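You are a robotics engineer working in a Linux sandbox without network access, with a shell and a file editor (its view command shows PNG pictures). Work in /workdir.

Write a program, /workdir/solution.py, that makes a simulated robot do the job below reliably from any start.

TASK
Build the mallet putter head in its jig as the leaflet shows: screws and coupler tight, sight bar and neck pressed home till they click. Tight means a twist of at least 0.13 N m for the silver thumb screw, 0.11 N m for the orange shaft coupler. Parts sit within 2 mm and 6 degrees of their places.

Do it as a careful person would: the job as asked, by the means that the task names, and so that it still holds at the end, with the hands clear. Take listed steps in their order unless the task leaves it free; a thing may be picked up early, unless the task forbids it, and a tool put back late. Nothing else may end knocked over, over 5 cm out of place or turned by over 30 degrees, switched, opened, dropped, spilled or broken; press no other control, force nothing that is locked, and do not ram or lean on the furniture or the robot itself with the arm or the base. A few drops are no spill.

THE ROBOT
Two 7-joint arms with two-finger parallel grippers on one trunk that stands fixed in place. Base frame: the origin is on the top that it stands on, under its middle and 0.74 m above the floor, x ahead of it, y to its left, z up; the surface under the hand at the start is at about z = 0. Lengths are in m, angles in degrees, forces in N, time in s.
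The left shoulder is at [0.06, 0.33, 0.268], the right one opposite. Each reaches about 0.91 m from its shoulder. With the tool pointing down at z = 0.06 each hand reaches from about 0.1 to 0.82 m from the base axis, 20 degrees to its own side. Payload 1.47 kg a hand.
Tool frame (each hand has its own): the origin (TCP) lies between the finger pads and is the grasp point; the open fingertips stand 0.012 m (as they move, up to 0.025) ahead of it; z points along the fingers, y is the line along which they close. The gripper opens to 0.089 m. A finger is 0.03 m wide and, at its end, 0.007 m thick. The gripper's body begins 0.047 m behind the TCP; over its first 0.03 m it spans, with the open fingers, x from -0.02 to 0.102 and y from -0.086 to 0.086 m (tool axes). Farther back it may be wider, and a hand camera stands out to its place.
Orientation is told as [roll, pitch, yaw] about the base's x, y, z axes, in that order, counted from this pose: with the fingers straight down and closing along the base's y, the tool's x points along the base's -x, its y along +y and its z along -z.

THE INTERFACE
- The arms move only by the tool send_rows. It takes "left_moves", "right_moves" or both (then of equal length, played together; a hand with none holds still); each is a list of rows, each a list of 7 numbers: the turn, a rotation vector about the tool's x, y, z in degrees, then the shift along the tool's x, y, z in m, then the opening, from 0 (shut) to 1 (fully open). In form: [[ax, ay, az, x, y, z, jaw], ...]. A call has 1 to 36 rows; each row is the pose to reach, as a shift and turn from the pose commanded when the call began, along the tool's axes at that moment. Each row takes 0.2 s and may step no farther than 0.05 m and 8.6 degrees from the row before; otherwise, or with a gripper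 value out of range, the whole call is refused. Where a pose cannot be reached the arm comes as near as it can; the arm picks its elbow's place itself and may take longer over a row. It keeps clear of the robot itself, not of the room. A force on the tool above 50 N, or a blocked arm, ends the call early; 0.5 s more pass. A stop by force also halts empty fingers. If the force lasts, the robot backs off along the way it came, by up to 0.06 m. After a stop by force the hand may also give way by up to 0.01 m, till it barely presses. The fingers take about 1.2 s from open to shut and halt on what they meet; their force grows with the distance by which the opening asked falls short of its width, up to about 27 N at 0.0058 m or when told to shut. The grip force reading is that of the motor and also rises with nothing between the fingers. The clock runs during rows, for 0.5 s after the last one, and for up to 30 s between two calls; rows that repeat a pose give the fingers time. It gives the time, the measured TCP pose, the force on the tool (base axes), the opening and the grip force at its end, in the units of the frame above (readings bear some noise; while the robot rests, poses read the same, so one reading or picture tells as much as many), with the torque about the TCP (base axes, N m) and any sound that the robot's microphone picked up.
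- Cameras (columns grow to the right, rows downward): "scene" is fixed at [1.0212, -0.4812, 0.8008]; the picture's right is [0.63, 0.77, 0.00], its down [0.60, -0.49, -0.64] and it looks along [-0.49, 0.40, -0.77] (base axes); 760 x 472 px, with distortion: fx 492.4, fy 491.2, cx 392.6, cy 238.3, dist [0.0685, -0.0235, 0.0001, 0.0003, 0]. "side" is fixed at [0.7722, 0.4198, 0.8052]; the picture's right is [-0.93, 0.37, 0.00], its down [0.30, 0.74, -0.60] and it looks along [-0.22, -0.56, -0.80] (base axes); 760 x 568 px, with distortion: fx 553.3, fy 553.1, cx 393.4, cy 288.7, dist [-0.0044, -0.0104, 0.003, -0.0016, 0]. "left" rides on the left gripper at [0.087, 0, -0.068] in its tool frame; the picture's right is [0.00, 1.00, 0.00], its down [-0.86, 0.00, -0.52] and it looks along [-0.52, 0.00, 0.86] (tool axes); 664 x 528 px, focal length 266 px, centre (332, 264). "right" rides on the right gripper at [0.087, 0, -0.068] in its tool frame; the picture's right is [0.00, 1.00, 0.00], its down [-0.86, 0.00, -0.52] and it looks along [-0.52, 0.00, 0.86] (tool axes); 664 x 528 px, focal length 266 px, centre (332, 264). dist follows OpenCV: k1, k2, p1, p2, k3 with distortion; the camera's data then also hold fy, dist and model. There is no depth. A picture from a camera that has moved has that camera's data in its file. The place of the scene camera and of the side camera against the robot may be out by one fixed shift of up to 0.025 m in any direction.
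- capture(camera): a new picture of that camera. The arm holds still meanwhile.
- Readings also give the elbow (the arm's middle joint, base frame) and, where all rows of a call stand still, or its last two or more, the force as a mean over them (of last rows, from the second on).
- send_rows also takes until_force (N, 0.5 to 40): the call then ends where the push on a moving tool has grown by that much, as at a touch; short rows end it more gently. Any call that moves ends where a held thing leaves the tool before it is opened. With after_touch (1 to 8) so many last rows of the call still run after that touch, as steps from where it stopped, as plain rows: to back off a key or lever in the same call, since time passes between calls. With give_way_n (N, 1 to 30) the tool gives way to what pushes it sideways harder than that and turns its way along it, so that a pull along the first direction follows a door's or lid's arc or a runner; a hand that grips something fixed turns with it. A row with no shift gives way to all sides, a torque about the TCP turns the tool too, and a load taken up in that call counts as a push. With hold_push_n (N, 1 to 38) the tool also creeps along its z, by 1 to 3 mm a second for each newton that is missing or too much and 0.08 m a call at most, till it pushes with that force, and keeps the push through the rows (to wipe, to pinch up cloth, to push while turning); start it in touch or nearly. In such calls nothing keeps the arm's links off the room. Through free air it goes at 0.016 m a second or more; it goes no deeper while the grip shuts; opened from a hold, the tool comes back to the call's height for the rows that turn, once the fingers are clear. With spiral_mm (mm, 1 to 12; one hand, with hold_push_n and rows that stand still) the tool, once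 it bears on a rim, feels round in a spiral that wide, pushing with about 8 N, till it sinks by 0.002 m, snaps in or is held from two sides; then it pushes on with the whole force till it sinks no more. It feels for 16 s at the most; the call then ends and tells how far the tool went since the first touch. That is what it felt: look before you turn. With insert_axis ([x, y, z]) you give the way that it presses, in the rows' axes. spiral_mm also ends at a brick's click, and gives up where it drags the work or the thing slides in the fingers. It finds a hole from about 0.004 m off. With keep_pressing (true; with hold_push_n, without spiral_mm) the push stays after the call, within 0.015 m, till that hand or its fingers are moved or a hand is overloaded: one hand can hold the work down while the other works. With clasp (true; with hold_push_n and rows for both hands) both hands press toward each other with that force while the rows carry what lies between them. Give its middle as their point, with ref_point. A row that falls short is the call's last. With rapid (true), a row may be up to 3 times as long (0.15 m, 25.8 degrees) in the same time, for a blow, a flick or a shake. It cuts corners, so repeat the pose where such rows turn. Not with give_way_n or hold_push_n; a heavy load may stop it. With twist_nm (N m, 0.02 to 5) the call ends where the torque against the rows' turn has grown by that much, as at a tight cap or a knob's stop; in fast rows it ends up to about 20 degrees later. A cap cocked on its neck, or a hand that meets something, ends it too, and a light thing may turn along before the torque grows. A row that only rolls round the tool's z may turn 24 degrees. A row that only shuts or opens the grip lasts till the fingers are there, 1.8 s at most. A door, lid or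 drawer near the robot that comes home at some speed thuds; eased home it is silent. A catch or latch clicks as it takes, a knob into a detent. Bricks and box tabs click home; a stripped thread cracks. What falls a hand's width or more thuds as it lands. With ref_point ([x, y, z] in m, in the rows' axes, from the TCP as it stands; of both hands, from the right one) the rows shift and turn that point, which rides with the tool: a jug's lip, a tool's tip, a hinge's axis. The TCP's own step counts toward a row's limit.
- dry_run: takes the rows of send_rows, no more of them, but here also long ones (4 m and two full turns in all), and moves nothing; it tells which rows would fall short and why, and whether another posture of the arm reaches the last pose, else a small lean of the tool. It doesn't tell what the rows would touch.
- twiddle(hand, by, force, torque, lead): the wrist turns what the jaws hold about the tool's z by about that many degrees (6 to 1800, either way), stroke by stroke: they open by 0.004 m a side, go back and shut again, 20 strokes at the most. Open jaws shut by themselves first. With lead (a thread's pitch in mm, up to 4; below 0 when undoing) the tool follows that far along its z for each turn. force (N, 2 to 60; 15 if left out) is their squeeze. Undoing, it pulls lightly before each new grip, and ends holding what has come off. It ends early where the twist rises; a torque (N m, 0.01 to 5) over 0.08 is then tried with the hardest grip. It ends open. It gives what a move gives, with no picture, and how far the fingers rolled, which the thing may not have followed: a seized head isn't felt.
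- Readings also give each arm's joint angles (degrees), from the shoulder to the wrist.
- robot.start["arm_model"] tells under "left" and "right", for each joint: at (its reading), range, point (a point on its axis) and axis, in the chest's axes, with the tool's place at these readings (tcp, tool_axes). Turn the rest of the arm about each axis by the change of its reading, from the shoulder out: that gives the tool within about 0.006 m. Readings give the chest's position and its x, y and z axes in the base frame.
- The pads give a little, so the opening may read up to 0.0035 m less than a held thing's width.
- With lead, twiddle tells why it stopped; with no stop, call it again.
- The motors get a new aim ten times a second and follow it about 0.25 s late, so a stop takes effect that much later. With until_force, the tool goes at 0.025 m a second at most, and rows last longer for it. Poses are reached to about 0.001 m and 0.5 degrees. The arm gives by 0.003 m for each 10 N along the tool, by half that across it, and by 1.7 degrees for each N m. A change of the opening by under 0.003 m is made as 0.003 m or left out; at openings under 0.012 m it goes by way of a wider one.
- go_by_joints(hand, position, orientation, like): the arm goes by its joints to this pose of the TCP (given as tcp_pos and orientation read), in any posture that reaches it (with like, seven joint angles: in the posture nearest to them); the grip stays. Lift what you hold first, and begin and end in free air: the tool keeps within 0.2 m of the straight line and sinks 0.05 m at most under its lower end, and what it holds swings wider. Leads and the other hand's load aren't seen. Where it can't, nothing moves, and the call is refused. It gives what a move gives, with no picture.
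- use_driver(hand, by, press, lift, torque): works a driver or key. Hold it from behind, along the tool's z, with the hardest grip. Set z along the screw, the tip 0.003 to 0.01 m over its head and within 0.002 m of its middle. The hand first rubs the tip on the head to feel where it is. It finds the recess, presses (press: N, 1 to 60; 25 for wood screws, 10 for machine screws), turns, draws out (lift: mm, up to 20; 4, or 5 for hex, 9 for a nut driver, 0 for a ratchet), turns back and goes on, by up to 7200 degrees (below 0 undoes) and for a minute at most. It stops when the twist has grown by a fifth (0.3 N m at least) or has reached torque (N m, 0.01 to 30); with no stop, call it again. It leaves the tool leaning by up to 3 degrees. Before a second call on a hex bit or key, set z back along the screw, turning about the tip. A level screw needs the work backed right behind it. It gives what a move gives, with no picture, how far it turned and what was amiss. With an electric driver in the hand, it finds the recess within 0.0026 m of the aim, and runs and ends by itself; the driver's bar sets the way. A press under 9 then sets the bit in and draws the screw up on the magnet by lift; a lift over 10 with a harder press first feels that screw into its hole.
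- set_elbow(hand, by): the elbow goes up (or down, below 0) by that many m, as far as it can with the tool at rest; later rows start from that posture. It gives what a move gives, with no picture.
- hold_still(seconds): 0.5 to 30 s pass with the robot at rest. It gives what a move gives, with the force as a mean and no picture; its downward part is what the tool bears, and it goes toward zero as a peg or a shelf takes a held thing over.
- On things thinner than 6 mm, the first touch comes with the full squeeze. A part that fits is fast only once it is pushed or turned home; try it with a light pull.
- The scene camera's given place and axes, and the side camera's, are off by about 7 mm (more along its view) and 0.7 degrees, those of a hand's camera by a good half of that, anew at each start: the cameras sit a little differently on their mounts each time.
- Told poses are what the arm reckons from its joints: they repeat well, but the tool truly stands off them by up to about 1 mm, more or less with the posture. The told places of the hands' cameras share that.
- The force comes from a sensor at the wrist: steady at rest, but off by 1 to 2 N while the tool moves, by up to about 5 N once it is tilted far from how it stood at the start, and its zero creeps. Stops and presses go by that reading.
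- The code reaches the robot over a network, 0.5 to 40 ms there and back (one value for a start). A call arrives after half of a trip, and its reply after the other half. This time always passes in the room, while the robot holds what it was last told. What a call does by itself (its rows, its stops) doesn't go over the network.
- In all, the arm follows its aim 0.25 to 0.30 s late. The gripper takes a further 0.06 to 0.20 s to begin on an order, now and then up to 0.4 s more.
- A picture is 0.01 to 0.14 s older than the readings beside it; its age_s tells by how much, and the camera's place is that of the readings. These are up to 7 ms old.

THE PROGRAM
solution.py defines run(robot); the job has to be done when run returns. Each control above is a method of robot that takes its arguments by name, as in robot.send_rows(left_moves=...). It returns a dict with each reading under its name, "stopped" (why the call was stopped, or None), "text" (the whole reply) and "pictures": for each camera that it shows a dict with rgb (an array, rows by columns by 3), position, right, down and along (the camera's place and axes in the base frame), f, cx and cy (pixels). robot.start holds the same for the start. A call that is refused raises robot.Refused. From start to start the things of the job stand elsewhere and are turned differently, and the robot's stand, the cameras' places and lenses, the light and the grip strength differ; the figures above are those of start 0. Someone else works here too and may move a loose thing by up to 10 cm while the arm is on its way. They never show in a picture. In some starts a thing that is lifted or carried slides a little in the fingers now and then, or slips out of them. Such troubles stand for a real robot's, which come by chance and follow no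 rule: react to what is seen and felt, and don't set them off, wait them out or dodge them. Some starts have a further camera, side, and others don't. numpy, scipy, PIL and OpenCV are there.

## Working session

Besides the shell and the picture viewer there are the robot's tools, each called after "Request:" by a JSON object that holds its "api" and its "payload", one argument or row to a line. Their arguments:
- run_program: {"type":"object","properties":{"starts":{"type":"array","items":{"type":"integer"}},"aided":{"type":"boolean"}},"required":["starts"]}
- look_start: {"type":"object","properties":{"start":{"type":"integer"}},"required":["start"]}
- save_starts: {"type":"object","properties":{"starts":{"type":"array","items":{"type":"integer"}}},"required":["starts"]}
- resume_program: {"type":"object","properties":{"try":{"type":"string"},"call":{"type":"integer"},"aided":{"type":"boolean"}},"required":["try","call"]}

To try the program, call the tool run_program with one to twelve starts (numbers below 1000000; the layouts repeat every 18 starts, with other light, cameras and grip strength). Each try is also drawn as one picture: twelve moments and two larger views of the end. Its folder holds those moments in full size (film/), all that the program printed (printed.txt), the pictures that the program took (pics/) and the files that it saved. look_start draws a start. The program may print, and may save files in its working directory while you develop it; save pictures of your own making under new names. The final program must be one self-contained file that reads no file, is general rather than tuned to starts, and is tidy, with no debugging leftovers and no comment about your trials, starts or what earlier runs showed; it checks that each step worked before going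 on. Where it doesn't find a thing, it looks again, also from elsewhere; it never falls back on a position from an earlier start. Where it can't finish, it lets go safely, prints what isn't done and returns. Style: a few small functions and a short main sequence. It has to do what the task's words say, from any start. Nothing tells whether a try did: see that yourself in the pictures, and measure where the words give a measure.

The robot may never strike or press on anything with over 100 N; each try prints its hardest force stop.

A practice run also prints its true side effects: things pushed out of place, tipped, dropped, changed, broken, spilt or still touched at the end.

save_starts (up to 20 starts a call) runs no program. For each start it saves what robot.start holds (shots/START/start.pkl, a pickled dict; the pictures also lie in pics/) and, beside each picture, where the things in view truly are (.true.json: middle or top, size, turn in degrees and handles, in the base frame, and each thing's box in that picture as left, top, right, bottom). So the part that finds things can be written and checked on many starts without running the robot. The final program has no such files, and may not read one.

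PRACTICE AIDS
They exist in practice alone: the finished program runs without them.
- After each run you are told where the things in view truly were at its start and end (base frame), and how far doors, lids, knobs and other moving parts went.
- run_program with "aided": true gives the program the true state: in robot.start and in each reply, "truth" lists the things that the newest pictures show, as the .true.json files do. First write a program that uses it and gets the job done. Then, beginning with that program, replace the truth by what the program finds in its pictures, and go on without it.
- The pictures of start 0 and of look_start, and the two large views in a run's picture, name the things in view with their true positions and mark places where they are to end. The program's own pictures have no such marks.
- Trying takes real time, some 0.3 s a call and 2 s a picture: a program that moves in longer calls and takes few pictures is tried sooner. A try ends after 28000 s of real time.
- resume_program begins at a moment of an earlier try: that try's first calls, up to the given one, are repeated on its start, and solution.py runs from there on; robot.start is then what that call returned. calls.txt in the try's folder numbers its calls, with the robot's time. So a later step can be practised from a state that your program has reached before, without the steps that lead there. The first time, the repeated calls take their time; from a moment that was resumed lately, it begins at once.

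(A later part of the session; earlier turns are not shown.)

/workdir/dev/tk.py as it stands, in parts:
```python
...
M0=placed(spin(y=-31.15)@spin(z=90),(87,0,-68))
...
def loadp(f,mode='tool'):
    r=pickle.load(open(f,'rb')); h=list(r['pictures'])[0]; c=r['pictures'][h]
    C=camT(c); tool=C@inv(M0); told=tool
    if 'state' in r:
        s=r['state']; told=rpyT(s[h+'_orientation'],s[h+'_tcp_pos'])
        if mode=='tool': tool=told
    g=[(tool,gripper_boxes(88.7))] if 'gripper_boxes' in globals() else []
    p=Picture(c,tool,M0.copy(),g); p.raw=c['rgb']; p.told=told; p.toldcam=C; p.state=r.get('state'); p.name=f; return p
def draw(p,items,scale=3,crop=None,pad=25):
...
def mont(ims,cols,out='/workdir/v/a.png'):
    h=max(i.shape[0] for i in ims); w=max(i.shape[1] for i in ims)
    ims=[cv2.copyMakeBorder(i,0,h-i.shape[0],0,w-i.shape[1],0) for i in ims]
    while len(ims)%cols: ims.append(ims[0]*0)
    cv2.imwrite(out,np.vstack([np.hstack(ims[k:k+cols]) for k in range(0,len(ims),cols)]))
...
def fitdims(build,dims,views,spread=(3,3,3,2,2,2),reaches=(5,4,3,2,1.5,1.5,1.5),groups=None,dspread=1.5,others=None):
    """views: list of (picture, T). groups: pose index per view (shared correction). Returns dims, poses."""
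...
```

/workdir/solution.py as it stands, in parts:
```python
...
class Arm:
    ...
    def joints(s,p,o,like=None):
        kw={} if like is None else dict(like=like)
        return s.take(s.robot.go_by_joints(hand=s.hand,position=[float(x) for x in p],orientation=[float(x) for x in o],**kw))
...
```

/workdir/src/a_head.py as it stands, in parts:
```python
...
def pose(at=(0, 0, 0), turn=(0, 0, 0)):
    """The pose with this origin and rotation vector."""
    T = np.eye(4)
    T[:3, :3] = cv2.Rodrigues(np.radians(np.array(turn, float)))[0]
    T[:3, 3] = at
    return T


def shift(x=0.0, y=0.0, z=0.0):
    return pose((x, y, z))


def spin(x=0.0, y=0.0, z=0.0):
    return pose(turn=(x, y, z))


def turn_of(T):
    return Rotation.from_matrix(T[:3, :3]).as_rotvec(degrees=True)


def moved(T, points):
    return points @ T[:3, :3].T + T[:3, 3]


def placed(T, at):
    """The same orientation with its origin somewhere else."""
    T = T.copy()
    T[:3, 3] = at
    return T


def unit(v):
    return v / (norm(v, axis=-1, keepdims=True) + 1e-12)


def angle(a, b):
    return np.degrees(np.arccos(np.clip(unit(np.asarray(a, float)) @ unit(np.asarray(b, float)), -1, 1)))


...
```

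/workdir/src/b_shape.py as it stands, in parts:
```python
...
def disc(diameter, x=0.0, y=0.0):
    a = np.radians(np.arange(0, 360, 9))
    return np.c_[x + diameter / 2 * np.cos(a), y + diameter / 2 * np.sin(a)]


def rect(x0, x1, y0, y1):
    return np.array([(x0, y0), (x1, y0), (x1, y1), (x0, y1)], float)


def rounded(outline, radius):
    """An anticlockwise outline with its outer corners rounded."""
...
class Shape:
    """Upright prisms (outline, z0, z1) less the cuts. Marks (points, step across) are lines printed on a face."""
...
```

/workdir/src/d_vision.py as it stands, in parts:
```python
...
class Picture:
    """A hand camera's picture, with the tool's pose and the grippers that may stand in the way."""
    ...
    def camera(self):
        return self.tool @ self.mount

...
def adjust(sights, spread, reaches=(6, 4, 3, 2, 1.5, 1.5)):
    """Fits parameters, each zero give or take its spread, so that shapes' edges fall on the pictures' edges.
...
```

View /workdir/v/b.png

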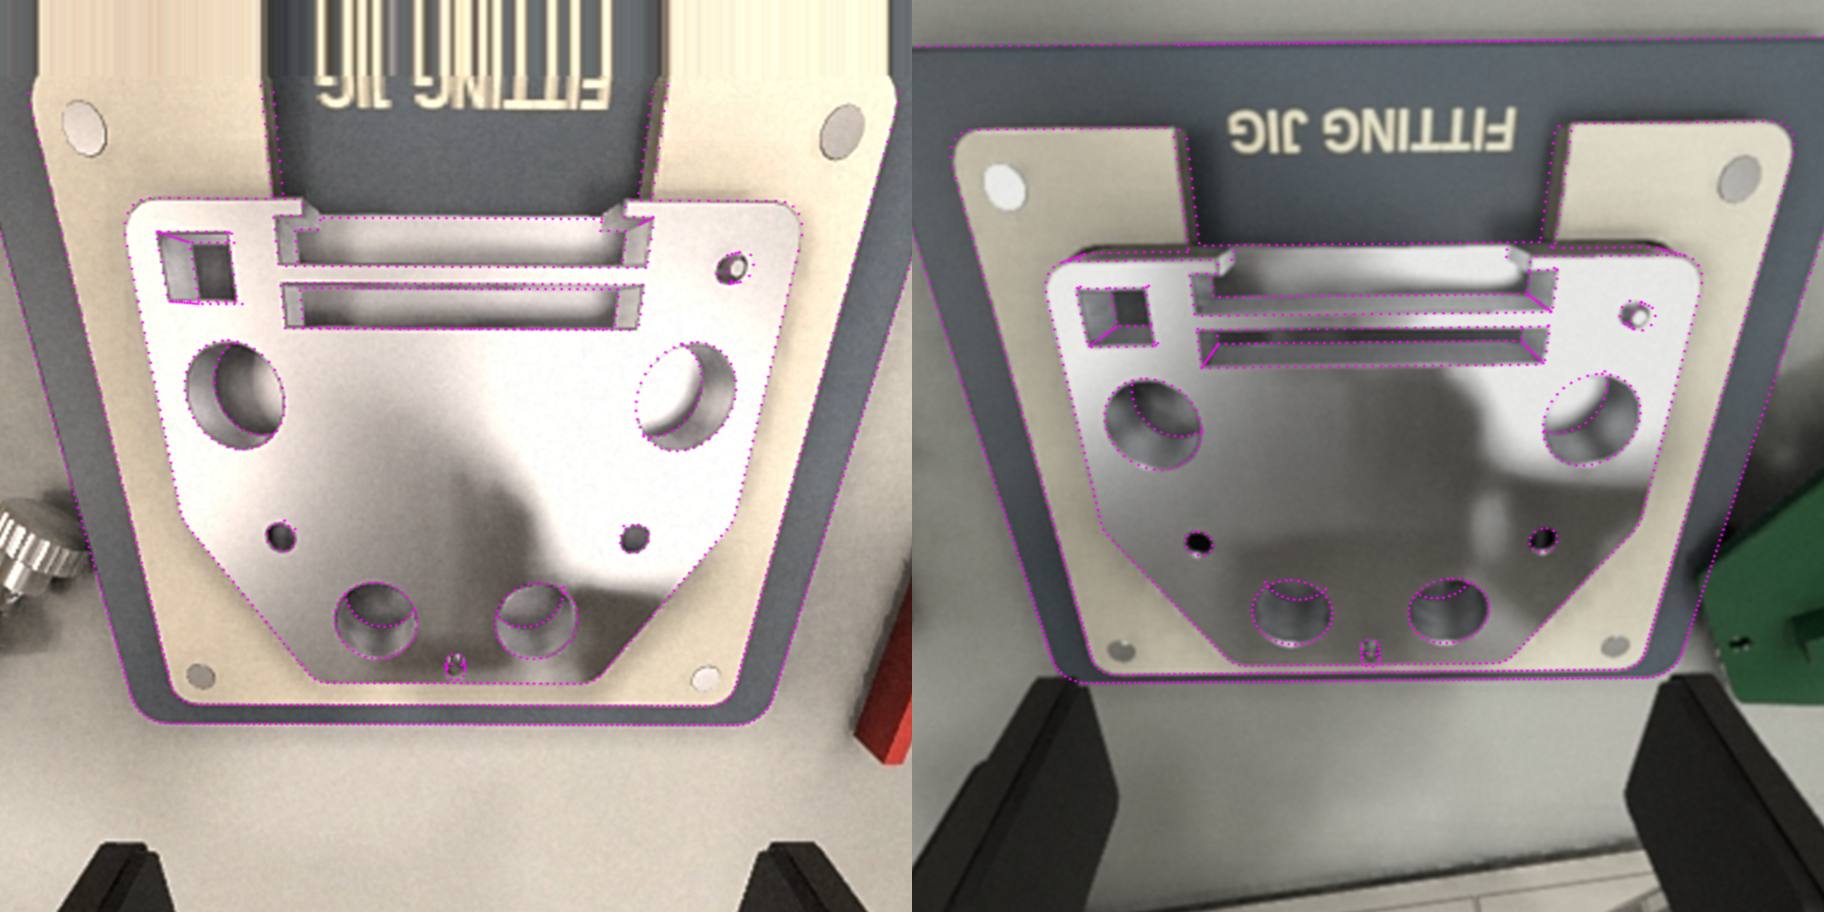

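```bash
cd /workdir; cat > src/c_models.py <<'EOF'

# The jig's frame lies on the table under its middle, with x toward the putter's face.
TOP = 31
HEAD = [(40, -54), (40, 54), (-9.7, 54), (-46, 31.1), (-46, -31.1), (-9.7, -54)]
BLUE_POCKETS, GOLD_POCKETS = ((-31, -17), (-31, 17)), ((12, -40), (12, 40))
SCREW_HOLES, PINS = ((-13, -35), (-13, 35)), ((-40.6, 0), (31, -43))
JIG = Shape([(rounded(rect(-69.9, 69.9, -84.9, 84.9), 8), 0, 10.4), (rounded(rect(-58, 58, -69, 69), 5), 10.4, 20),
             (rounded(HEAD, 5) * 0.997, 20, TOP), *((disc(3.6, *at), TOP, 35) for at in PINS)],
            [*((disc(17.5, *at), 14, TOP) for at in BLUE_POCKETS + GOLD_POCKETS),
             *((disc(5.6, *at), 14, TOP) for at in SCREW_HOLES), (rect(40, 60, -32, 32), 10.4, 20),
             (rect(22.55, 28.95, -29.9, 29.9), 14, TOP), (rect(31.3, 37.8, -29.9, 29.9), 14, TOP),
             (rect(37, 41, -25.1, 25.1), 14, TOP), (rect(26.3, 35.7, 37.3, 48.7), 14, TOP)], step=2)

EOF
cat > dev/g3.py <<'EOF'
exec(open('/workdir/dev/tk.py').read())
for mode in ('tool','cam'):
    P=[loadp(f'runs/004_start2/jl{k}.pkl',mode) for k in range(10)]
    M=M0@pose((-3.2,.9,10.5)); T0=shift(530,89.3,0)
    for p in P: p.mount=M
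    x,f=adjust(lambda x:[(p,JIG,inv(p.tool@M@pose(x[:3],x[3:6]))@T0@pose(x[6:9],(0,0,x[9])),()) for p in P],[5,5,5,1,1,1,5,5,5,2])
    M=M@pose(x[:3],x[3:6]); T0=T0@pose(x[6:9],(0,0,x[9])); print(mode,M[:3,3],turn_of(inv(M0)@M),T0[:3,3],turn_of(T0),np.concatenate(f).mean())
    for p in P:
        p.mount=M
        x,f=adjust(lambda x:[(p,JIG,inv(p.camera)@T0@pose(x[:3],x[3:]),())],[3]*3+[1]*3,(3,2,1.5,1.5)); print(x,f[0].mean().round(2), (p.toldcam@inv(M0))[:3,3]-p.told[:3,3])
P=[loadp(f'runs/004_start2/jl1.pkl'),loadp('runs/002_start0/j0.pkl')]
g=lambda im:(255*(im/255.)**.5).astype(np.uint8)
mont([cv2.resize(g(p.raw[300:,70:270,::-1]),None,fx=4,fy=4,interpolation=cv2.INTER_CUBIC) for p in P],2)
EOF
python3 dev/g3.py
```

```text
tool [ 80.01  -3.35 -58.37] [ 0.15  0.16 -0.05] [530.22  89.48  -0.37] [ 0.    0.   -0.15] 0.681846986702712
[ 0.26  0.04 -0.03 -0.09 -0.01 -0.  ] 0.73 [ 0.23 -0.06  0.69]
[ 0.08  0.1  -0.08  0.01  0.01  0.03] 0.76 [ 0.29 -0.27  0.66]
[-0.08  0.01  0.12 -0.02 -0.07  0.01] 0.76 [0.15 0.06 0.64]
[ 0.17  0.05  0.09 -0.   -0.04  0.01] 0.76 [ 0.24 -0.66  0.75]
[ 0.16 -0.23 -0.02  0.07 -0.09 -0.04] 0.77 [-0.06 -0.31  0.82]
[-0.16 -0.37  0.25 -0.    0.07 -0.02] 0.73 [-0.09 -0.52  0.37]
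[-0.22 -0.06 -0.38  0.09  0.03 -0.03] 0.74 [ 0.23 -0.83  1.03]
[ 0.03 -0.01  0.18  0.02  0.05 -0.05] 0.76 [ 0.43 -0.53  0.53]
[-0.09  0.09  0.03  0.01  0.1   0.04] 0.73 [ 0.55 -0.89  0.71]
[-0.2   0.25  0.37  0.01  0.02 -0.04] 0.77 [ 0.53 -0.68  0.58]
cam [ 80.43  -3.39 -59.32] [0.16 0.13 0.04] [530.59  89.04   1.31] [ 0.    0.   -0.25] 0.7015507032899188
[-0.09  0.09 -0.1  -0.06  0.   -0.02] 0.73 [ 0.23 -0.06  0.69]
[ 0.13  0.13 -0.09 -0.02 -0.06  0.02] 0.76 [ 0.29 -0.27  0.66]
[ 0.01  0.12  0.07 -0.05 -0.11  0.01] 0.76 [0.15 0.06 0.64]
[ 0.18 -0.2   0.19  0.01 -0.07 -0.  ] 0.76 [ 0.24 -0.66  0.75]
[ 0.18 -0.04  0.08  0.07 -0.12 -0.01] 0.77 [-0.06 -0.31  0.82]
[-0.39 -0.37  0.05 -0.   -0.01 -0.  ] 0.73 [-0.09 -0.52  0.37]
[-0.01 -0.09 -0.03  0.08 -0.07 -0.04] 0.74 [ 0.23 -0.83  1.03]
[0.05 0.04 0.07 0.04 0.04 0.01] 0.76 [ 0.43 -0.53  0.53]
[-0.09  0.   -0.01  0.03  0.06  0.01] 0.73 [ 0.55 -0.89  0.71]
[-0.09 -0.01  0.27 -0.   -0.01 -0.01] 0.77 [ 0.53 -0.68  0.58]
```

View /workdir/v/a.png

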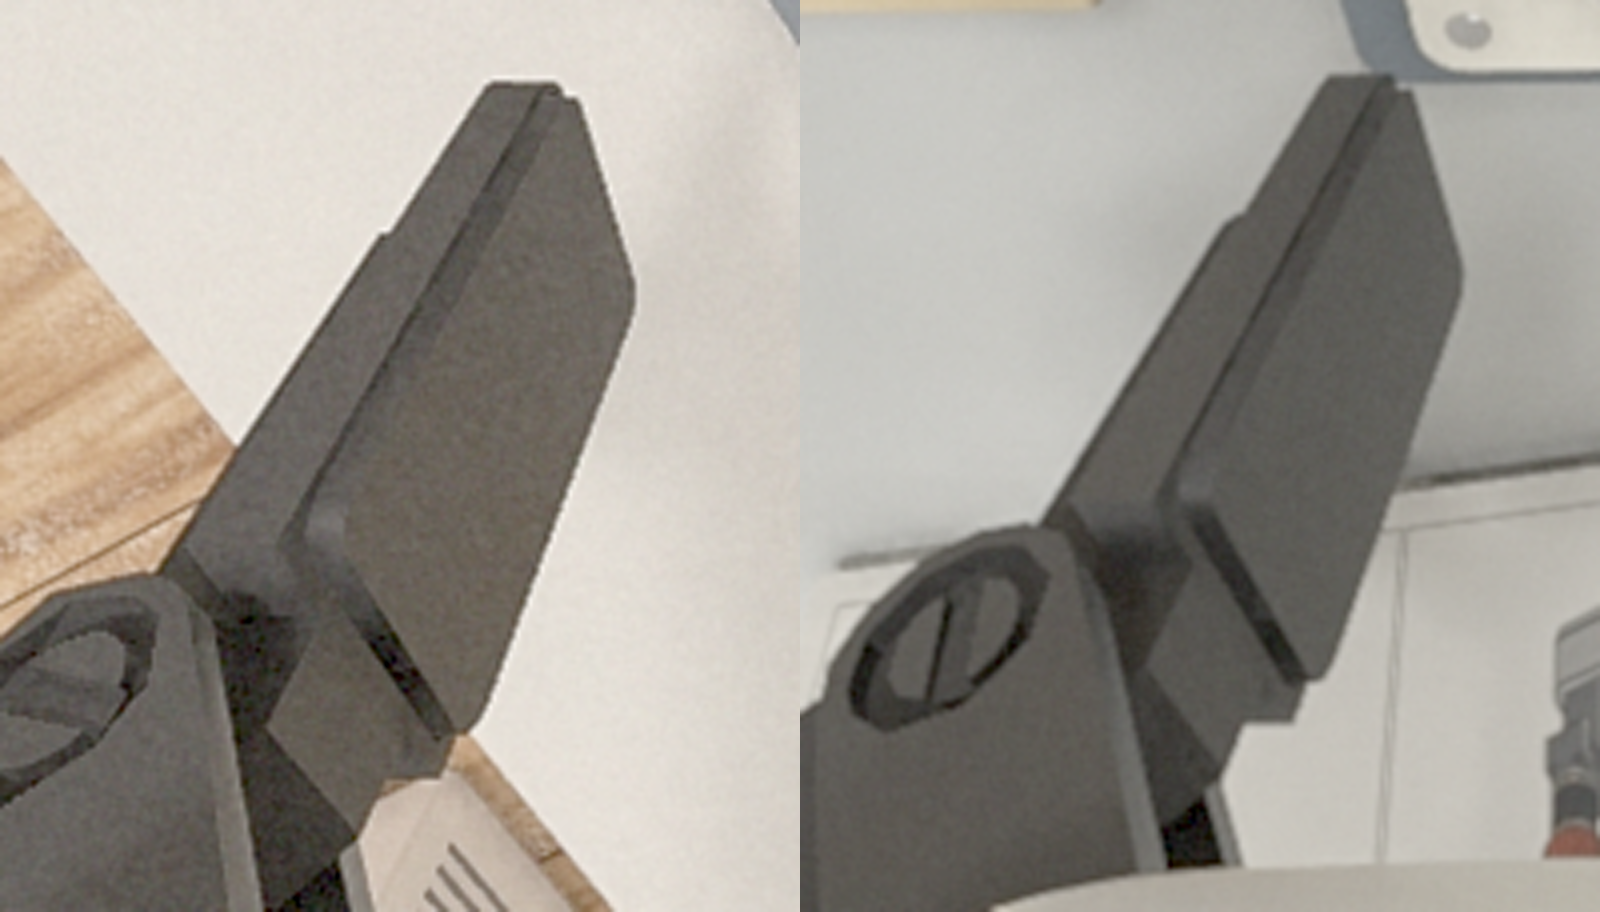

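```bash
cd /workdir; cat > dev/g4.py <<'EOF'
exec(open('/workdir/dev/tk.py').read())
def calib(P,T0,M=M0):
    Ts=[]
    for reaches in ((25,20,16,12,10,8,6,4,3,2),(4,3,2,1.5,1.5)):
        for p in P: p.mount=M
        x,f=adjust(lambda x:[(p,JIG,inv(p.tool@M@pose(x[:3],x[3:6]))@T0@pose(x[6:9],(0,0,x[9])),()) for p in P],[5,5,5,.5,.5,.5,2,2,.4,1],reaches)
        M=M@pose(x[:3],x[3:6]); T0=T0@pose(x[6:9],(0,0,x[9]))
    print(M[:3,3],turn_of(inv(M0)@M),T0[:3,3],turn_of(T0),np.concatenate(f).mean())
    for p in P: p.mount=M
    return M
A=[loadp(f'runs/004_start2/jl{k}.pkl') for k in range(10)]; MA=calib(A,shift(530,90,0),M0@pose((-3.2,.9,10.5)))
B=[loadp(f'runs/004_start2/jr{k}.pkl') for k in (0,2,4,6,8,9)]+[loadp(f'runs/004_start2/wb{k}.pkl') for k in (0,1)]; MB=calib(B,shift(530,90,0))
C=[loadp(f'runs/002_start0/{k}.pkl') for k in ('j0','j1','j2','j3','l3','l4','l5')]; MC=calib(C,shift(530,-60,0))
pickle.dump(dict(l2=MA,r2=MB,r0=MC),open('dev/mounts.pkl','wb'))
def build(h,pw,pt,pb,th,fw,ft,f1,st,f2):
    out=[]
    for s in (1,-1):
        for o,a,b in ((rounded(rect(-pw,pw,pb,pt),2.5),0,th),(rounded(rect(-fw,fw,pb-1,ft),2.5),th,f1),(rect(-fw,fw,pb-1,st),f1,f2)):
            out.append((o,*sorted((s*(h+a),s*(h+b)))))
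    return Shape(out,step=.7)
dims=dict(h=44.35,pw=14.5,pt=11,pb=-25,th=2,fw=15.7,ft=12,f1=6.5,st=-3,f2=8.5)
V=[A[1],A[3],A[5],B[0],B[5],B[6],C[0],C[2],C[3]]
for p in V: p.grippers=[]
d,Ts,X=fitdims(build,dims,[(p,p.tool@spin(x=90)) for p in V],spread=(.3,.3,.3,.1,.1,.1),groups=[0,0,0,1,1,1,2,2,2]); print(X)
S=build(**d); ims=[]
for k in (0,3,6):
    V[k].raw=(255*(V[k].raw/255.)**.5).astype(np.uint8); im=draw(V[k],[(S,Ts[k])],3); ims.append(im[920:1450,350:1650])
mont(ims,1)
EOF
python3 dev/g4.py
```

```text
[ 80.    -3.35 -58.39] [ 0.16  0.16 -0.05] [530.22  89.48  -0.35] [ 0.    0.   -0.15] 0.6819584076101384
[ 90.08   0.43 -68.34] [ 0.07  0.21 -0.07] [529.85  90.03   0.78] [0. 0. 0.] 0.6267428499625624
[ 83.21  -3.43 -63.05] [-0.06  0.03  0.12] [531.04 -60.25  -0.82] [0.   0.   0.01] 0.574949524959697
found 0.499 h=44.76(0.09) pw=14.61(0.04) pt=10.99(0.21) pb=-25.58(0.17) th=1.93(0.04) fw=16.01(0.06) ft=11.29(0.23) f1=6.68(0.06) st=-3.02(0.60) f2=7.89(0.06)
[[-0.13  0.62 -0.02  0.06 -0.03 -0.02]
 [-0.03 -0.59  0.13 -0.01 -0.    0.03]
 [ 0.13 -0.04 -0.58  0.16 -0.09  0.03]]
```

View /workdir/v/a.png

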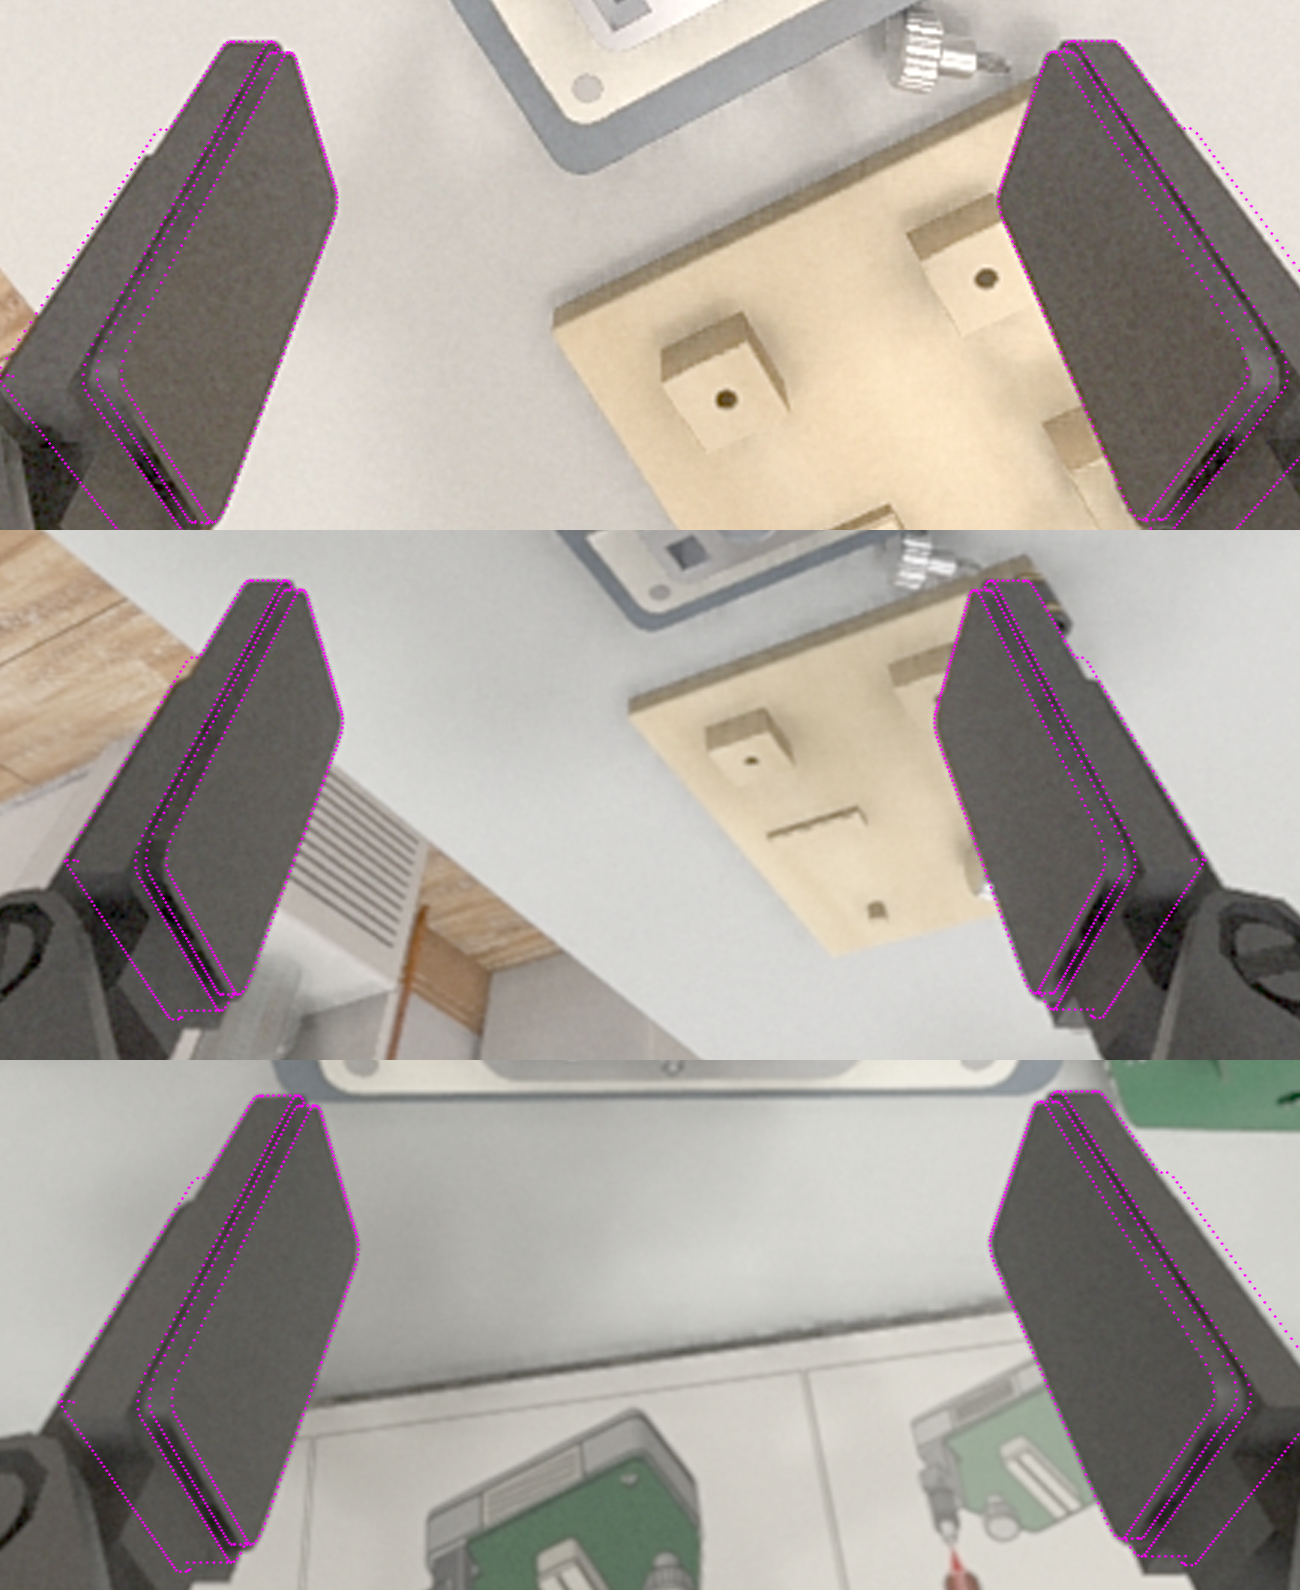

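```bash
cd /workdir
cat >> src/c_models.py <<'EOF'
# The open fingers as their own camera sees them, in the tool's frame turned about its x.
FINGERS = Shape([(rounded(rect(-half, half, back, tip), 2.5), *sorted((side * y0, side * y1))) for side in (-1, 1)
                 for half, back, tip, y0, y1 in ((14.6, -25.6, 11, 44.75, 46.7), (16, -6, 11.3, 46.7, 51.4))], step=0.7)
MOUNT = placed(spin(y=-31.15) @ spin(z=90), (87, 0, -68))


def fingertip(opening):
    """How far the fingertips stand ahead of the TCP."""
    return np.sqrt(55 ** 2 - (opening / 2 - 9) ** 2) - 30.3


def gripper_boxes(opening):
    """The gripper as boxes in the tool's frame: fingers, their links, body, wrist and camera."""
    y, tip = opening / 2, fingertip(opening)
    finger = [[(-16, y, tip - 18), (16, y + 7, tip)], [(-16, y, tip - 40), (16, y + 9, tip - 18)],
              [(-17, y + 3, tip - 58), (17, y + 22, tip - 36)], [(-12, y, -80), (12, 0.45 * y + 66, tip - 54)]]
    mirrored = [[(x0, -y1, z0), (x1, -y0, z1)] for (x0, y0, z0), (x1, y1, z1) in finger]
    body = [[(-26, -52, -80), (26, 52, -47)], [(-58, -52, -160), (60, 52, -76)], [(-55, -55, -300), (55, 55, -150)],
            [(55, -22, -112), (112, 22, -56)]]
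    return np.array(finger + mirrored + body, float)

EOF
cat > src/e_hand.py <<'EOF'

# --------------------------------------------------------------------------------------------------------- moving

OPEN = 88.7


def upright(at, yaw):
    """The tool's pose with the fingers straight down."""
    return pose(at, (0, 0, yaw)) @ DOWN


def lean_and_yaw(T):
    """Splits a tool's orientation into a yaw with the fingers down, followed by a lean (a rotation vector)."""
    lean = unit(np.cross((0, 0, -1), T[:3, 2])) * angle((0, 0, -1), T[:3, 2])
    flat = pose(turn=-lean) @ T @ DOWN
    return lean, np.degrees(np.arctan2(flat[1, 0], flat[0, 0]))


def wrap(degrees, middle=0.0):
    return (degrees - middle + 180) % 360 - 180 + middle


class Hand:
    """One arm with its gripper and camera."""

    def __init__(self, robot, name):
        self.robot, self.name, self.side = robot, name, 1 if name == 'left' else -1
        self.shoulder = np.array([60, 330 * self.side, 268])
        self.mount, self.opening, self.other = MOUNT, OPEN, None
        self.read(robot.start)

    def read(self, reply):
        self.reply = reply
        self.T = np.eye(4)
        self.T[:3, :3] = Rotation.from_euler('xyz', reply[f'{self.name}_orientation'], degrees=True).as_matrix()
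        self.T = placed(self.T @ DOWN, np.multiply(reply[f'{self.name}_tcp_pos'], 1000))
        self.width = reply[f'{self.name}_grip_width'] * 1000
        self.force = np.array(reply[f'{self.name}_contact_force'])
        self.joints = reply[f'{self.name}_joint angles']
        return reply

    def heading(self, T):
        """The direction from the shoulder to the wrist; the wrist's range of yaw begins and ends there."""
        way = moved(T, np.array([0, 0, -247])) - self.shoulder
        return np.degrees(np.arctan2(way[1], way[0]))

    def can_reach(self, T):
        wrist = moved(T, np.array([0, 0, -247]))
        near = 280 < norm(wrist - self.shoulder) < 720
        return near and abs(wrap(lean_and_yaw(T)[1] - self.heading(T) - 180)) < 160

    def path(self, goals, step):
        """The poses, a row apart, on straight lines through the goals, with the wrist kept inside its range."""
        lean, yaw = lean_and_yaw(self.T)
        last = np.r_[self.T[:3, 3], lean, wrap(yaw, self.heading(self.T) + 180 + self.side * self.joints[6])]
        for goal in goals:
            lean, yaw = lean_and_yaw(goal)
            near = abs(wrap(yaw - last[6])) < 25
            end = np.r_[goal[:3, 3], lean, wrap(yaw, last[6] if near else self.heading(goal) + 180)]
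            change = end - last
            count = int(max(norm(change[:3]) / step, (norm(change[3:6]) + abs(change[6])) / 8)) + 1
            for k in range(1, count + 1):
                x = last + change * k / count
                yield pose(x[:3], x[3:6]) @ spin(z=x[6]) @ DOWN
            last = end

    def move(self, *goals, opening=None, step=45, rest=1, **options):
        """Moves through the goals, if any, while the fingers go to the opening. Returns why it stopped early."""
        self.opening = self.opening if opening is None else min(opening, OPEN)
        poses = list(self.path(goals or [self.T], step))
        poses += poses[-1:] * rest
        while poses:
            batch, poses = [inv(self.T) @ T for T in poses[:36]], poses[36:]
            rows = [[*turn_of(T), *T[:3, 3] / 1000, self.opening / OPEN] for T in batch]
            self.read(self.robot.send_rows(**{f'{self.name}_moves': np.array(rows).tolist()}, **options))
            if self.reply['stopped']:
                break
        return self.reply['stopped']

    def swing(self, T):
        """Goes to a pose in free air by the joints, which brings the elbow back to its natural place."""
        heading = self.heading(T)
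        like = [-self.side * heading, 0, 0, 110, 0, 70, self.side * wrap(lean_and_yaw(T)[1] - heading - 180)]
        orientation = Rotation.from_matrix((T @ DOWN)[:3, :3]).as_euler('xyz', degrees=True)
        self.read(self.robot.go_by_joints(hand=self.name, position=(T[:3, 3] / 1000).tolist(),
                                          orientation=orientation.tolist(), like=np.array(like).tolist()))

    def look(self):
        data = self.robot.capture(camera=self.name)['pictures'][self.name]
        return Picture(data, self.T, self.mount, [(h.T, gripper_boxes(h.width)[:-1]) for h in (self, self.other)])

EOF
cat > dev/build.sh <<'EOF'
#!/bin/bash
# usage: build.sh main.py
cd /workdir; cat src/[a-y]_*.py "$@" > solution.py
EOF
chmod +x dev/build.sh
cat > dev/m_survey.py <<'EOF'
import pickle,time
def run(robot):
    t0=time.time()
    L,R=Hand(robot,'left'),Hand(robot,'right'); L.other,R.other=R,L
    def snap(h,name):
        r=robot.capture(camera=h.name); r['state']={k:v for k,v in h.reply.items() if k not in('pictures','truth')}; r['truth']=r.get('truth')
        pickle.dump(r,open(name+'.pkl','wb'))
    jy=[t for t in robot.start['truth'] if t['name']=='mallet head']
    jy=jy[0]['centre'][1]*1000 if jy else -60
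    for h in (L,R):
        h.move(placed(h.T,(max(h.T[0,3],450),h.T[1,3],max(h.T[2,3],330))))
        h.swing(upright((500,h.side*330,300),180+90*h.side)); print(h.joints,h.reply['t'])
    for h in (L,R):
        yaw=180+90*h.side
        h.move(upright((520,h.side*60,300),yaw)); snap(h,h.name[0]+'o')
        for k in range(9):
            h.move(upright((470+150*(k%2),jy+h.side*(-70+60*k),130),yaw)); snap(h,h.name[0]+str(k))
            if k in (0,5):
                T=h.T; h.read(robot.hold_still(seconds=0.5)); print((h.T-T)[:3,3],h.joints)
        h.move(upright((500,h.side*400,300),yaw))
    print('real',time.time()-t0,h.reply['t'])
EOF
dev/build.sh dev/m_survey.py
```

```text
(no output)
```

Request:
{"api": "run_program", "payload": {
  "starts": [12,17,16],
  "aided": true
}}

```text
start 12: the program ran to its end; ended at 56 s after 50 calls; force stops 0; side effects: none; picture: runs/005_start12/film.png
truly, at the start (base frame, m): gold putter weight middle [0.653, -0.185, 0.008], turned 89.0 degrees; gold putter weight middle [0.584, -0.272, 0.017], turned -137.0 degrees; blue putter weight middle [0.454, -0.203, 0.008], turned 88.0 degrees; blue putter weight middle [0.583, -0.308, 0.017], turned -168.0 degrees; white face insert middle [0.606, -0.183, 0.017], turned 88.0 degrees; red damper strip middle [0.467, -0.375, 0.003], turned -175.0 degrees; green crown plate middle [0.507, -0.103, 0.021], turned -148.0 degrees; black ferrule middle [0.645, 0.237, 0.007], turned 91.0 degrees; silver thumb screw middle [0.507, 0.321, 0.019], turned 139.0 degrees; silver thumb screw middle [0.487, 0.206, 0.019], turned -123.0 degrees; white sight bar middle [0.623, 0.307, 0.015], turned 177.0 degrees; gray putter neck middle [0.517, 0.265, 0.05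], turned 90.0 degrees; orange shaft coupler middle [0.484, 0.142, 0.009], turned -79.0 degrees; putter weight board middle [0.548, -0.226, 0.008], turned 88.0 degrees; putter leaflet middle [0.243, 0.059, 0.133], turned 79.0 degrees; mallet head middle [0.527, 0.04, 0.023], turned 90.0 degrees
truly, at the end (base frame, m): gold putter weight middle [0.653, -0.185, 0.008], turned 89.0 degrees; gold putter weight middle [0.584, -0.272, 0.017], turned -137.0 degrees; blue putter weight middle [0.454, -0.203, 0.008], turned 88.0 degrees; blue putter weight middle [0.583, -0.308, 0.017], turned -168.0 degrees; white face insert middle [0.606, -0.183, 0.017], turned 88.0 degrees; red damper strip middle [0.467, -0.375, 0.003], turned -175.0 degrees; green crown plate middle [0.507, -0.103, 0.021], turned -148.0 degrees; black ferrule middle [0.645, 0.237, 0.007], turned 91.0 degrees; silver thumb screw middle [0.507, 0.321, 0.019], turned 139.0 degrees; silver thumb screw middle [0.487, 0.206, 0.019], turned -123.0 degrees; white sight bar middle [0.623, 0.307, 0.015], turned 177.0 degrees; gray putter neck middle [0.517, 0.265, 0.05], turned 90.0 degrees; orange shaft coupler middle [0.484, 0.142, 0.009], turned -79.0 degrees; putter neck board middle [0.55, 0.265, 0.012], turned 90.0 degrees; putter weight board middle [0.548, -0.226, 0.008], turned 88.0 degrees
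[5.0, -7.5, -4.8, 113.2, -0.5, 74.4, 90.6] 6.7
[-2.9, -7.6, 2.8, 113.4, 0.1, 74.1, 89.9] 13.8
[0.  0.1 0.2] [24.6, 21.4, 18.5, 107.1, -8.8, 52.8, 137.2]
[0.  0.  0.1] [-0.2, 23.8, 7.3, 102.3, -3.8, 54.2, 98.5]
[ 0.2 -0.4  0.4] [30.4, 31.8, 20.7, 91.9, -12.4, 58.6, 144.5]
[-0.3  0.2  0.2] [4.9, 26.6, 10.7, 98.4, -5.8, 55.8, 107.9]
real 99.86950206756592 55.9

start 17: the program ran to its end; ended at 55 s after 50 calls; force stops 0; side effects: none; picture: runs/005_start17/film.png
truly, at the start (base frame, m): gold putter weight middle [0.418, -0.224, 0.017], turned 65.0 degrees; gold putter weight middle [0.618, -0.336, 0.008], turned -101.0 degrees; blue putter weight middle [0.594, -0.146, 0.008], turned -80.0 degrees; blue putter weight middle [0.525, -0.373, 0.008], turned 180.0 degrees; white face insert middle [0.595, -0.228, 0.004], turned 91.0 degrees; red damper strip middle [0.408, -0.361, 0.008], turned -95.0 degrees; green crown plate middle [0.467, -0.122, 0.022], turned -136.0 degrees; black ferrule middle [0.42, 0.175, 0.009], turned -59.0 degrees; silver thumb screw middle [0.578, 0.2, 0.019], turned 142.0 degrees; silver thumb screw middle [0.497, 0.204, 0.019], turned 148.0 degrees; white sight bar middle [0.57, 0.298, 0.015], turned 60.0 degrees; gray putter neck middle [0.475, 0.247, 0.05], turned 93.0 degrees; orange shaft coupler middle [0.548, 0.342, 0.018], turned -154.0 degrees; putter neck board middle [0.509, 0.249, 0.012], turned 93.0 degrees; mallet head middle [0.477, 0.04, 0.023], turned 90.0 degrees; putter jig middle [0.48, 0.04, 0.01], turned 90.0 degrees
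truly, at the end (base frame, m): gold putter weight middle [0.418, -0.224, 0.017], turned 65.0 degrees; gold putter weight middle [0.618, -0.336, 0.008], turned -101.0 degrees; blue putter weight middle [0.594, -0.146, 0.008], turned -80.0 degrees; blue putter weight middle [0.525, -0.373, 0.008], turned 180.0 degrees; white face insert middle [0.595, -0.228, 0.004], turned 91.0 degrees; red damper strip middle [0.408, -0.361, 0.008], turned -95.0 degrees; green crown plate middle [0.467, -0.122, 0.022], turned -136.0 degrees; black ferrule middle [0.42, 0.175, 0.009], turned -59.0 degrees; silver thumb screw middle [0.578, 0.2, 0.019], turned 142.0 degrees; silver thumb screw middle [0.497, 0.204, 0.019], turned 148.0 degrees; white sight bar middle [0.57, 0.298, 0.015], turned 60.0 degrees; gray putter neck middle [0.475, 0.247, 0.05], turned 93.0 degrees; orange shaft coupler middle [0.548, 0.342, 0.018], turned -154.0 degrees; putter neck board middle [0.509, 0.249, 0.012], turned 93.0 degrees; putter weight board middle [0.5, -0.22, 0.008], turned 90.0 degrees
[1.0, -7.5, -0.9, 113.3, -0.2, 74.3, 90.3] 6.5
[3.8, -7.5, -3.5, 113.2, -0.7, 74.4, 90.6] 13.3
[0.2 0.2 0.2] [25.6, 21.1, 17.4, 107.4, -7.8, 52.6, 136.4]
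[0.  0.  0.1] [-1.2, 23.5, 8.2, 102.8, -3.9, 53.7, 98.6]
[ 0.  -0.2  0. ] [31.8, 31.6, 18.7, 92.1, -11.5, 58.0, 144.0]
[-0.2  0.2  0.2] [4.5, 26.5, 11.3, 98.6, -6.1, 55.6, 108.1]
real 98.7592933177948 55.1

start 16: the program ran to its end; ended at 54 s after 50 calls; force stops 0; side effects: none; picture: runs/005_start16/film.png
truly, at the start (base frame, m): gold putter weight middle [0.463, -0.359, 0.017], turned -129.0 degrees; gold putter weight middle [0.472, -0.278, 0.017], turned 109.0 degrees; blue putter weight middle [0.59, -0.366, 0.017], turned -31.0 degrees; blue putter weight middle [0.493, -0.237, 0.017], turned 142.0 degrees; white face insert middle [0.574, -0.173, 0.017], turned 119.0 degrees; red damper strip middle [0.547, -0.394, 0.017], turned 121.0 degrees; green crown plate middle [0.454, -0.139, 0.016], turned 159.0 degrees; black ferrule middle [0.545, 0.297, 0.018], turned 29.0 degrees; silver thumb screw middle [0.618, 0.294, 0.019], turned 114.0 degrees; silver thumb screw middle [0.506, 0.123, 0.019], turned -159.0 degrees; white sight bar middle [0.584, 0.098, 0.009], turned 42.0 degrees; gray putter neck middle [0.517, 0.211, 0.05], turned 96.0 degrees; orange shaft coupler middle [0.503, 0.319, 0.013], turned 26.0 degrees; putter leaflet middle [0.252, -0.029, 0.133], turned 85.0 degrees; putter weight board middle [0.545, -0.263, 0.008], turned 91.0 degrees; mallet head middle [0.527, -0.01, 0.023], turned 90.0 degrees
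truly, at the end (base frame, m): gold putter weight middle [0.463, -0.359, 0.017], turned -129.0 degrees; gold putter weight middle [0.472, -0.278, 0.017], turned 109.0 degrees; blue putter weight middle [0.59, -0.366, 0.017], turned -31.0 degrees; blue putter weight middle [0.493, -0.237, 0.017], turned 142.0 degrees; white face insert middle [0.574, -0.173, 0.017], turned 119.0 degrees; red damper strip middle [0.547, -0.394, 0.017], turned 121.0 degrees; green crown plate middle [0.454, -0.139, 0.016], turned 159.0 degrees; black ferrule middle [0.545, 0.297, 0.018], turned 29.0 degrees; silver thumb screw middle [0.618, 0.294, 0.019], turned 114.0 degrees; silver thumb screw middle [0.506, 0.123, 0.019], turned -159.0 degrees; white sight bar middle [0.584, 0.098, 0.009], turned 42.0 degrees; gray putter neck middle [0.517, 0.211, 0.05], turned 96.0 degrees; orange shaft coupler middle [0.503, 0.319, 0.013], turned 26.0 degrees; putter weight board middle [0.545, -0.263, 0.008], turned 91.0 degrees; putter neck board middle [0.551, 0.214, 0.012], turned 96.0 degrees
[-0.4, -7.5, 0.4, 113.3, 0.0, 74.2, 89.9] 6.6
[4.7, -7.6, -4.4, 113.3, -0.8, 74.3, 90.5] 13.0
[0.  0.4 0.2] [29.2, 27.7, 18.6, 97.8, -10.2, 56.1, 141.9]
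[-0.3 -0.1  0. ] [1.5, 25.3, 11.0, 100.4, -5.6, 55.0, 104.9]
[ 0.2 -0.2  0.4] [27.6, 25.0, 18.3, 101.8, -8.9, 54.7, 139.7]
[-0.4  0.4  0.1] [0.7, 24.4, 9.8, 101.4, -5.1, 54.5, 102.5]
real 98.52483916282654 54.2
```

```bash
cd /workdir; sed -i 's/; print(h.joints,h.reply\[.t.\])//; s/if k in (0,5):/if 0:/' dev/m_survey.py; dev/build.sh dev/m_survey.py; ls -l --time-style=full-iso runs/005_*/lo.pkl runs/005_*/r8.pkl
```

```text
-rw-r--r-- 1 agent agent 1056302 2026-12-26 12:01:37.570044636 +0000 runs/005_start12/lo.pkl
-rw-r--r-- 1 agent agent 1056308 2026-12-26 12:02:49.798075751 +0000 runs/005_start12/r8.pkl
-rw-r--r-- 1 agent agent 1056299 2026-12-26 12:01:37.186103829 +0000 runs/005_start16/lo.pkl
-rw-r--r-- 1 agent agent 1056313 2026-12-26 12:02:48.604562132 +0000 runs/005_start16/r8.pkl
-rw-r--r-- 1 agent agent 1056298 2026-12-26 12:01:36.516297229 +0000 runs/005_start17/lo.pkl
-rw-r--r-- 1 agent agent 1056310 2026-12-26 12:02:49.198407287 +0000 runs/005_start17/r8.pkl
```

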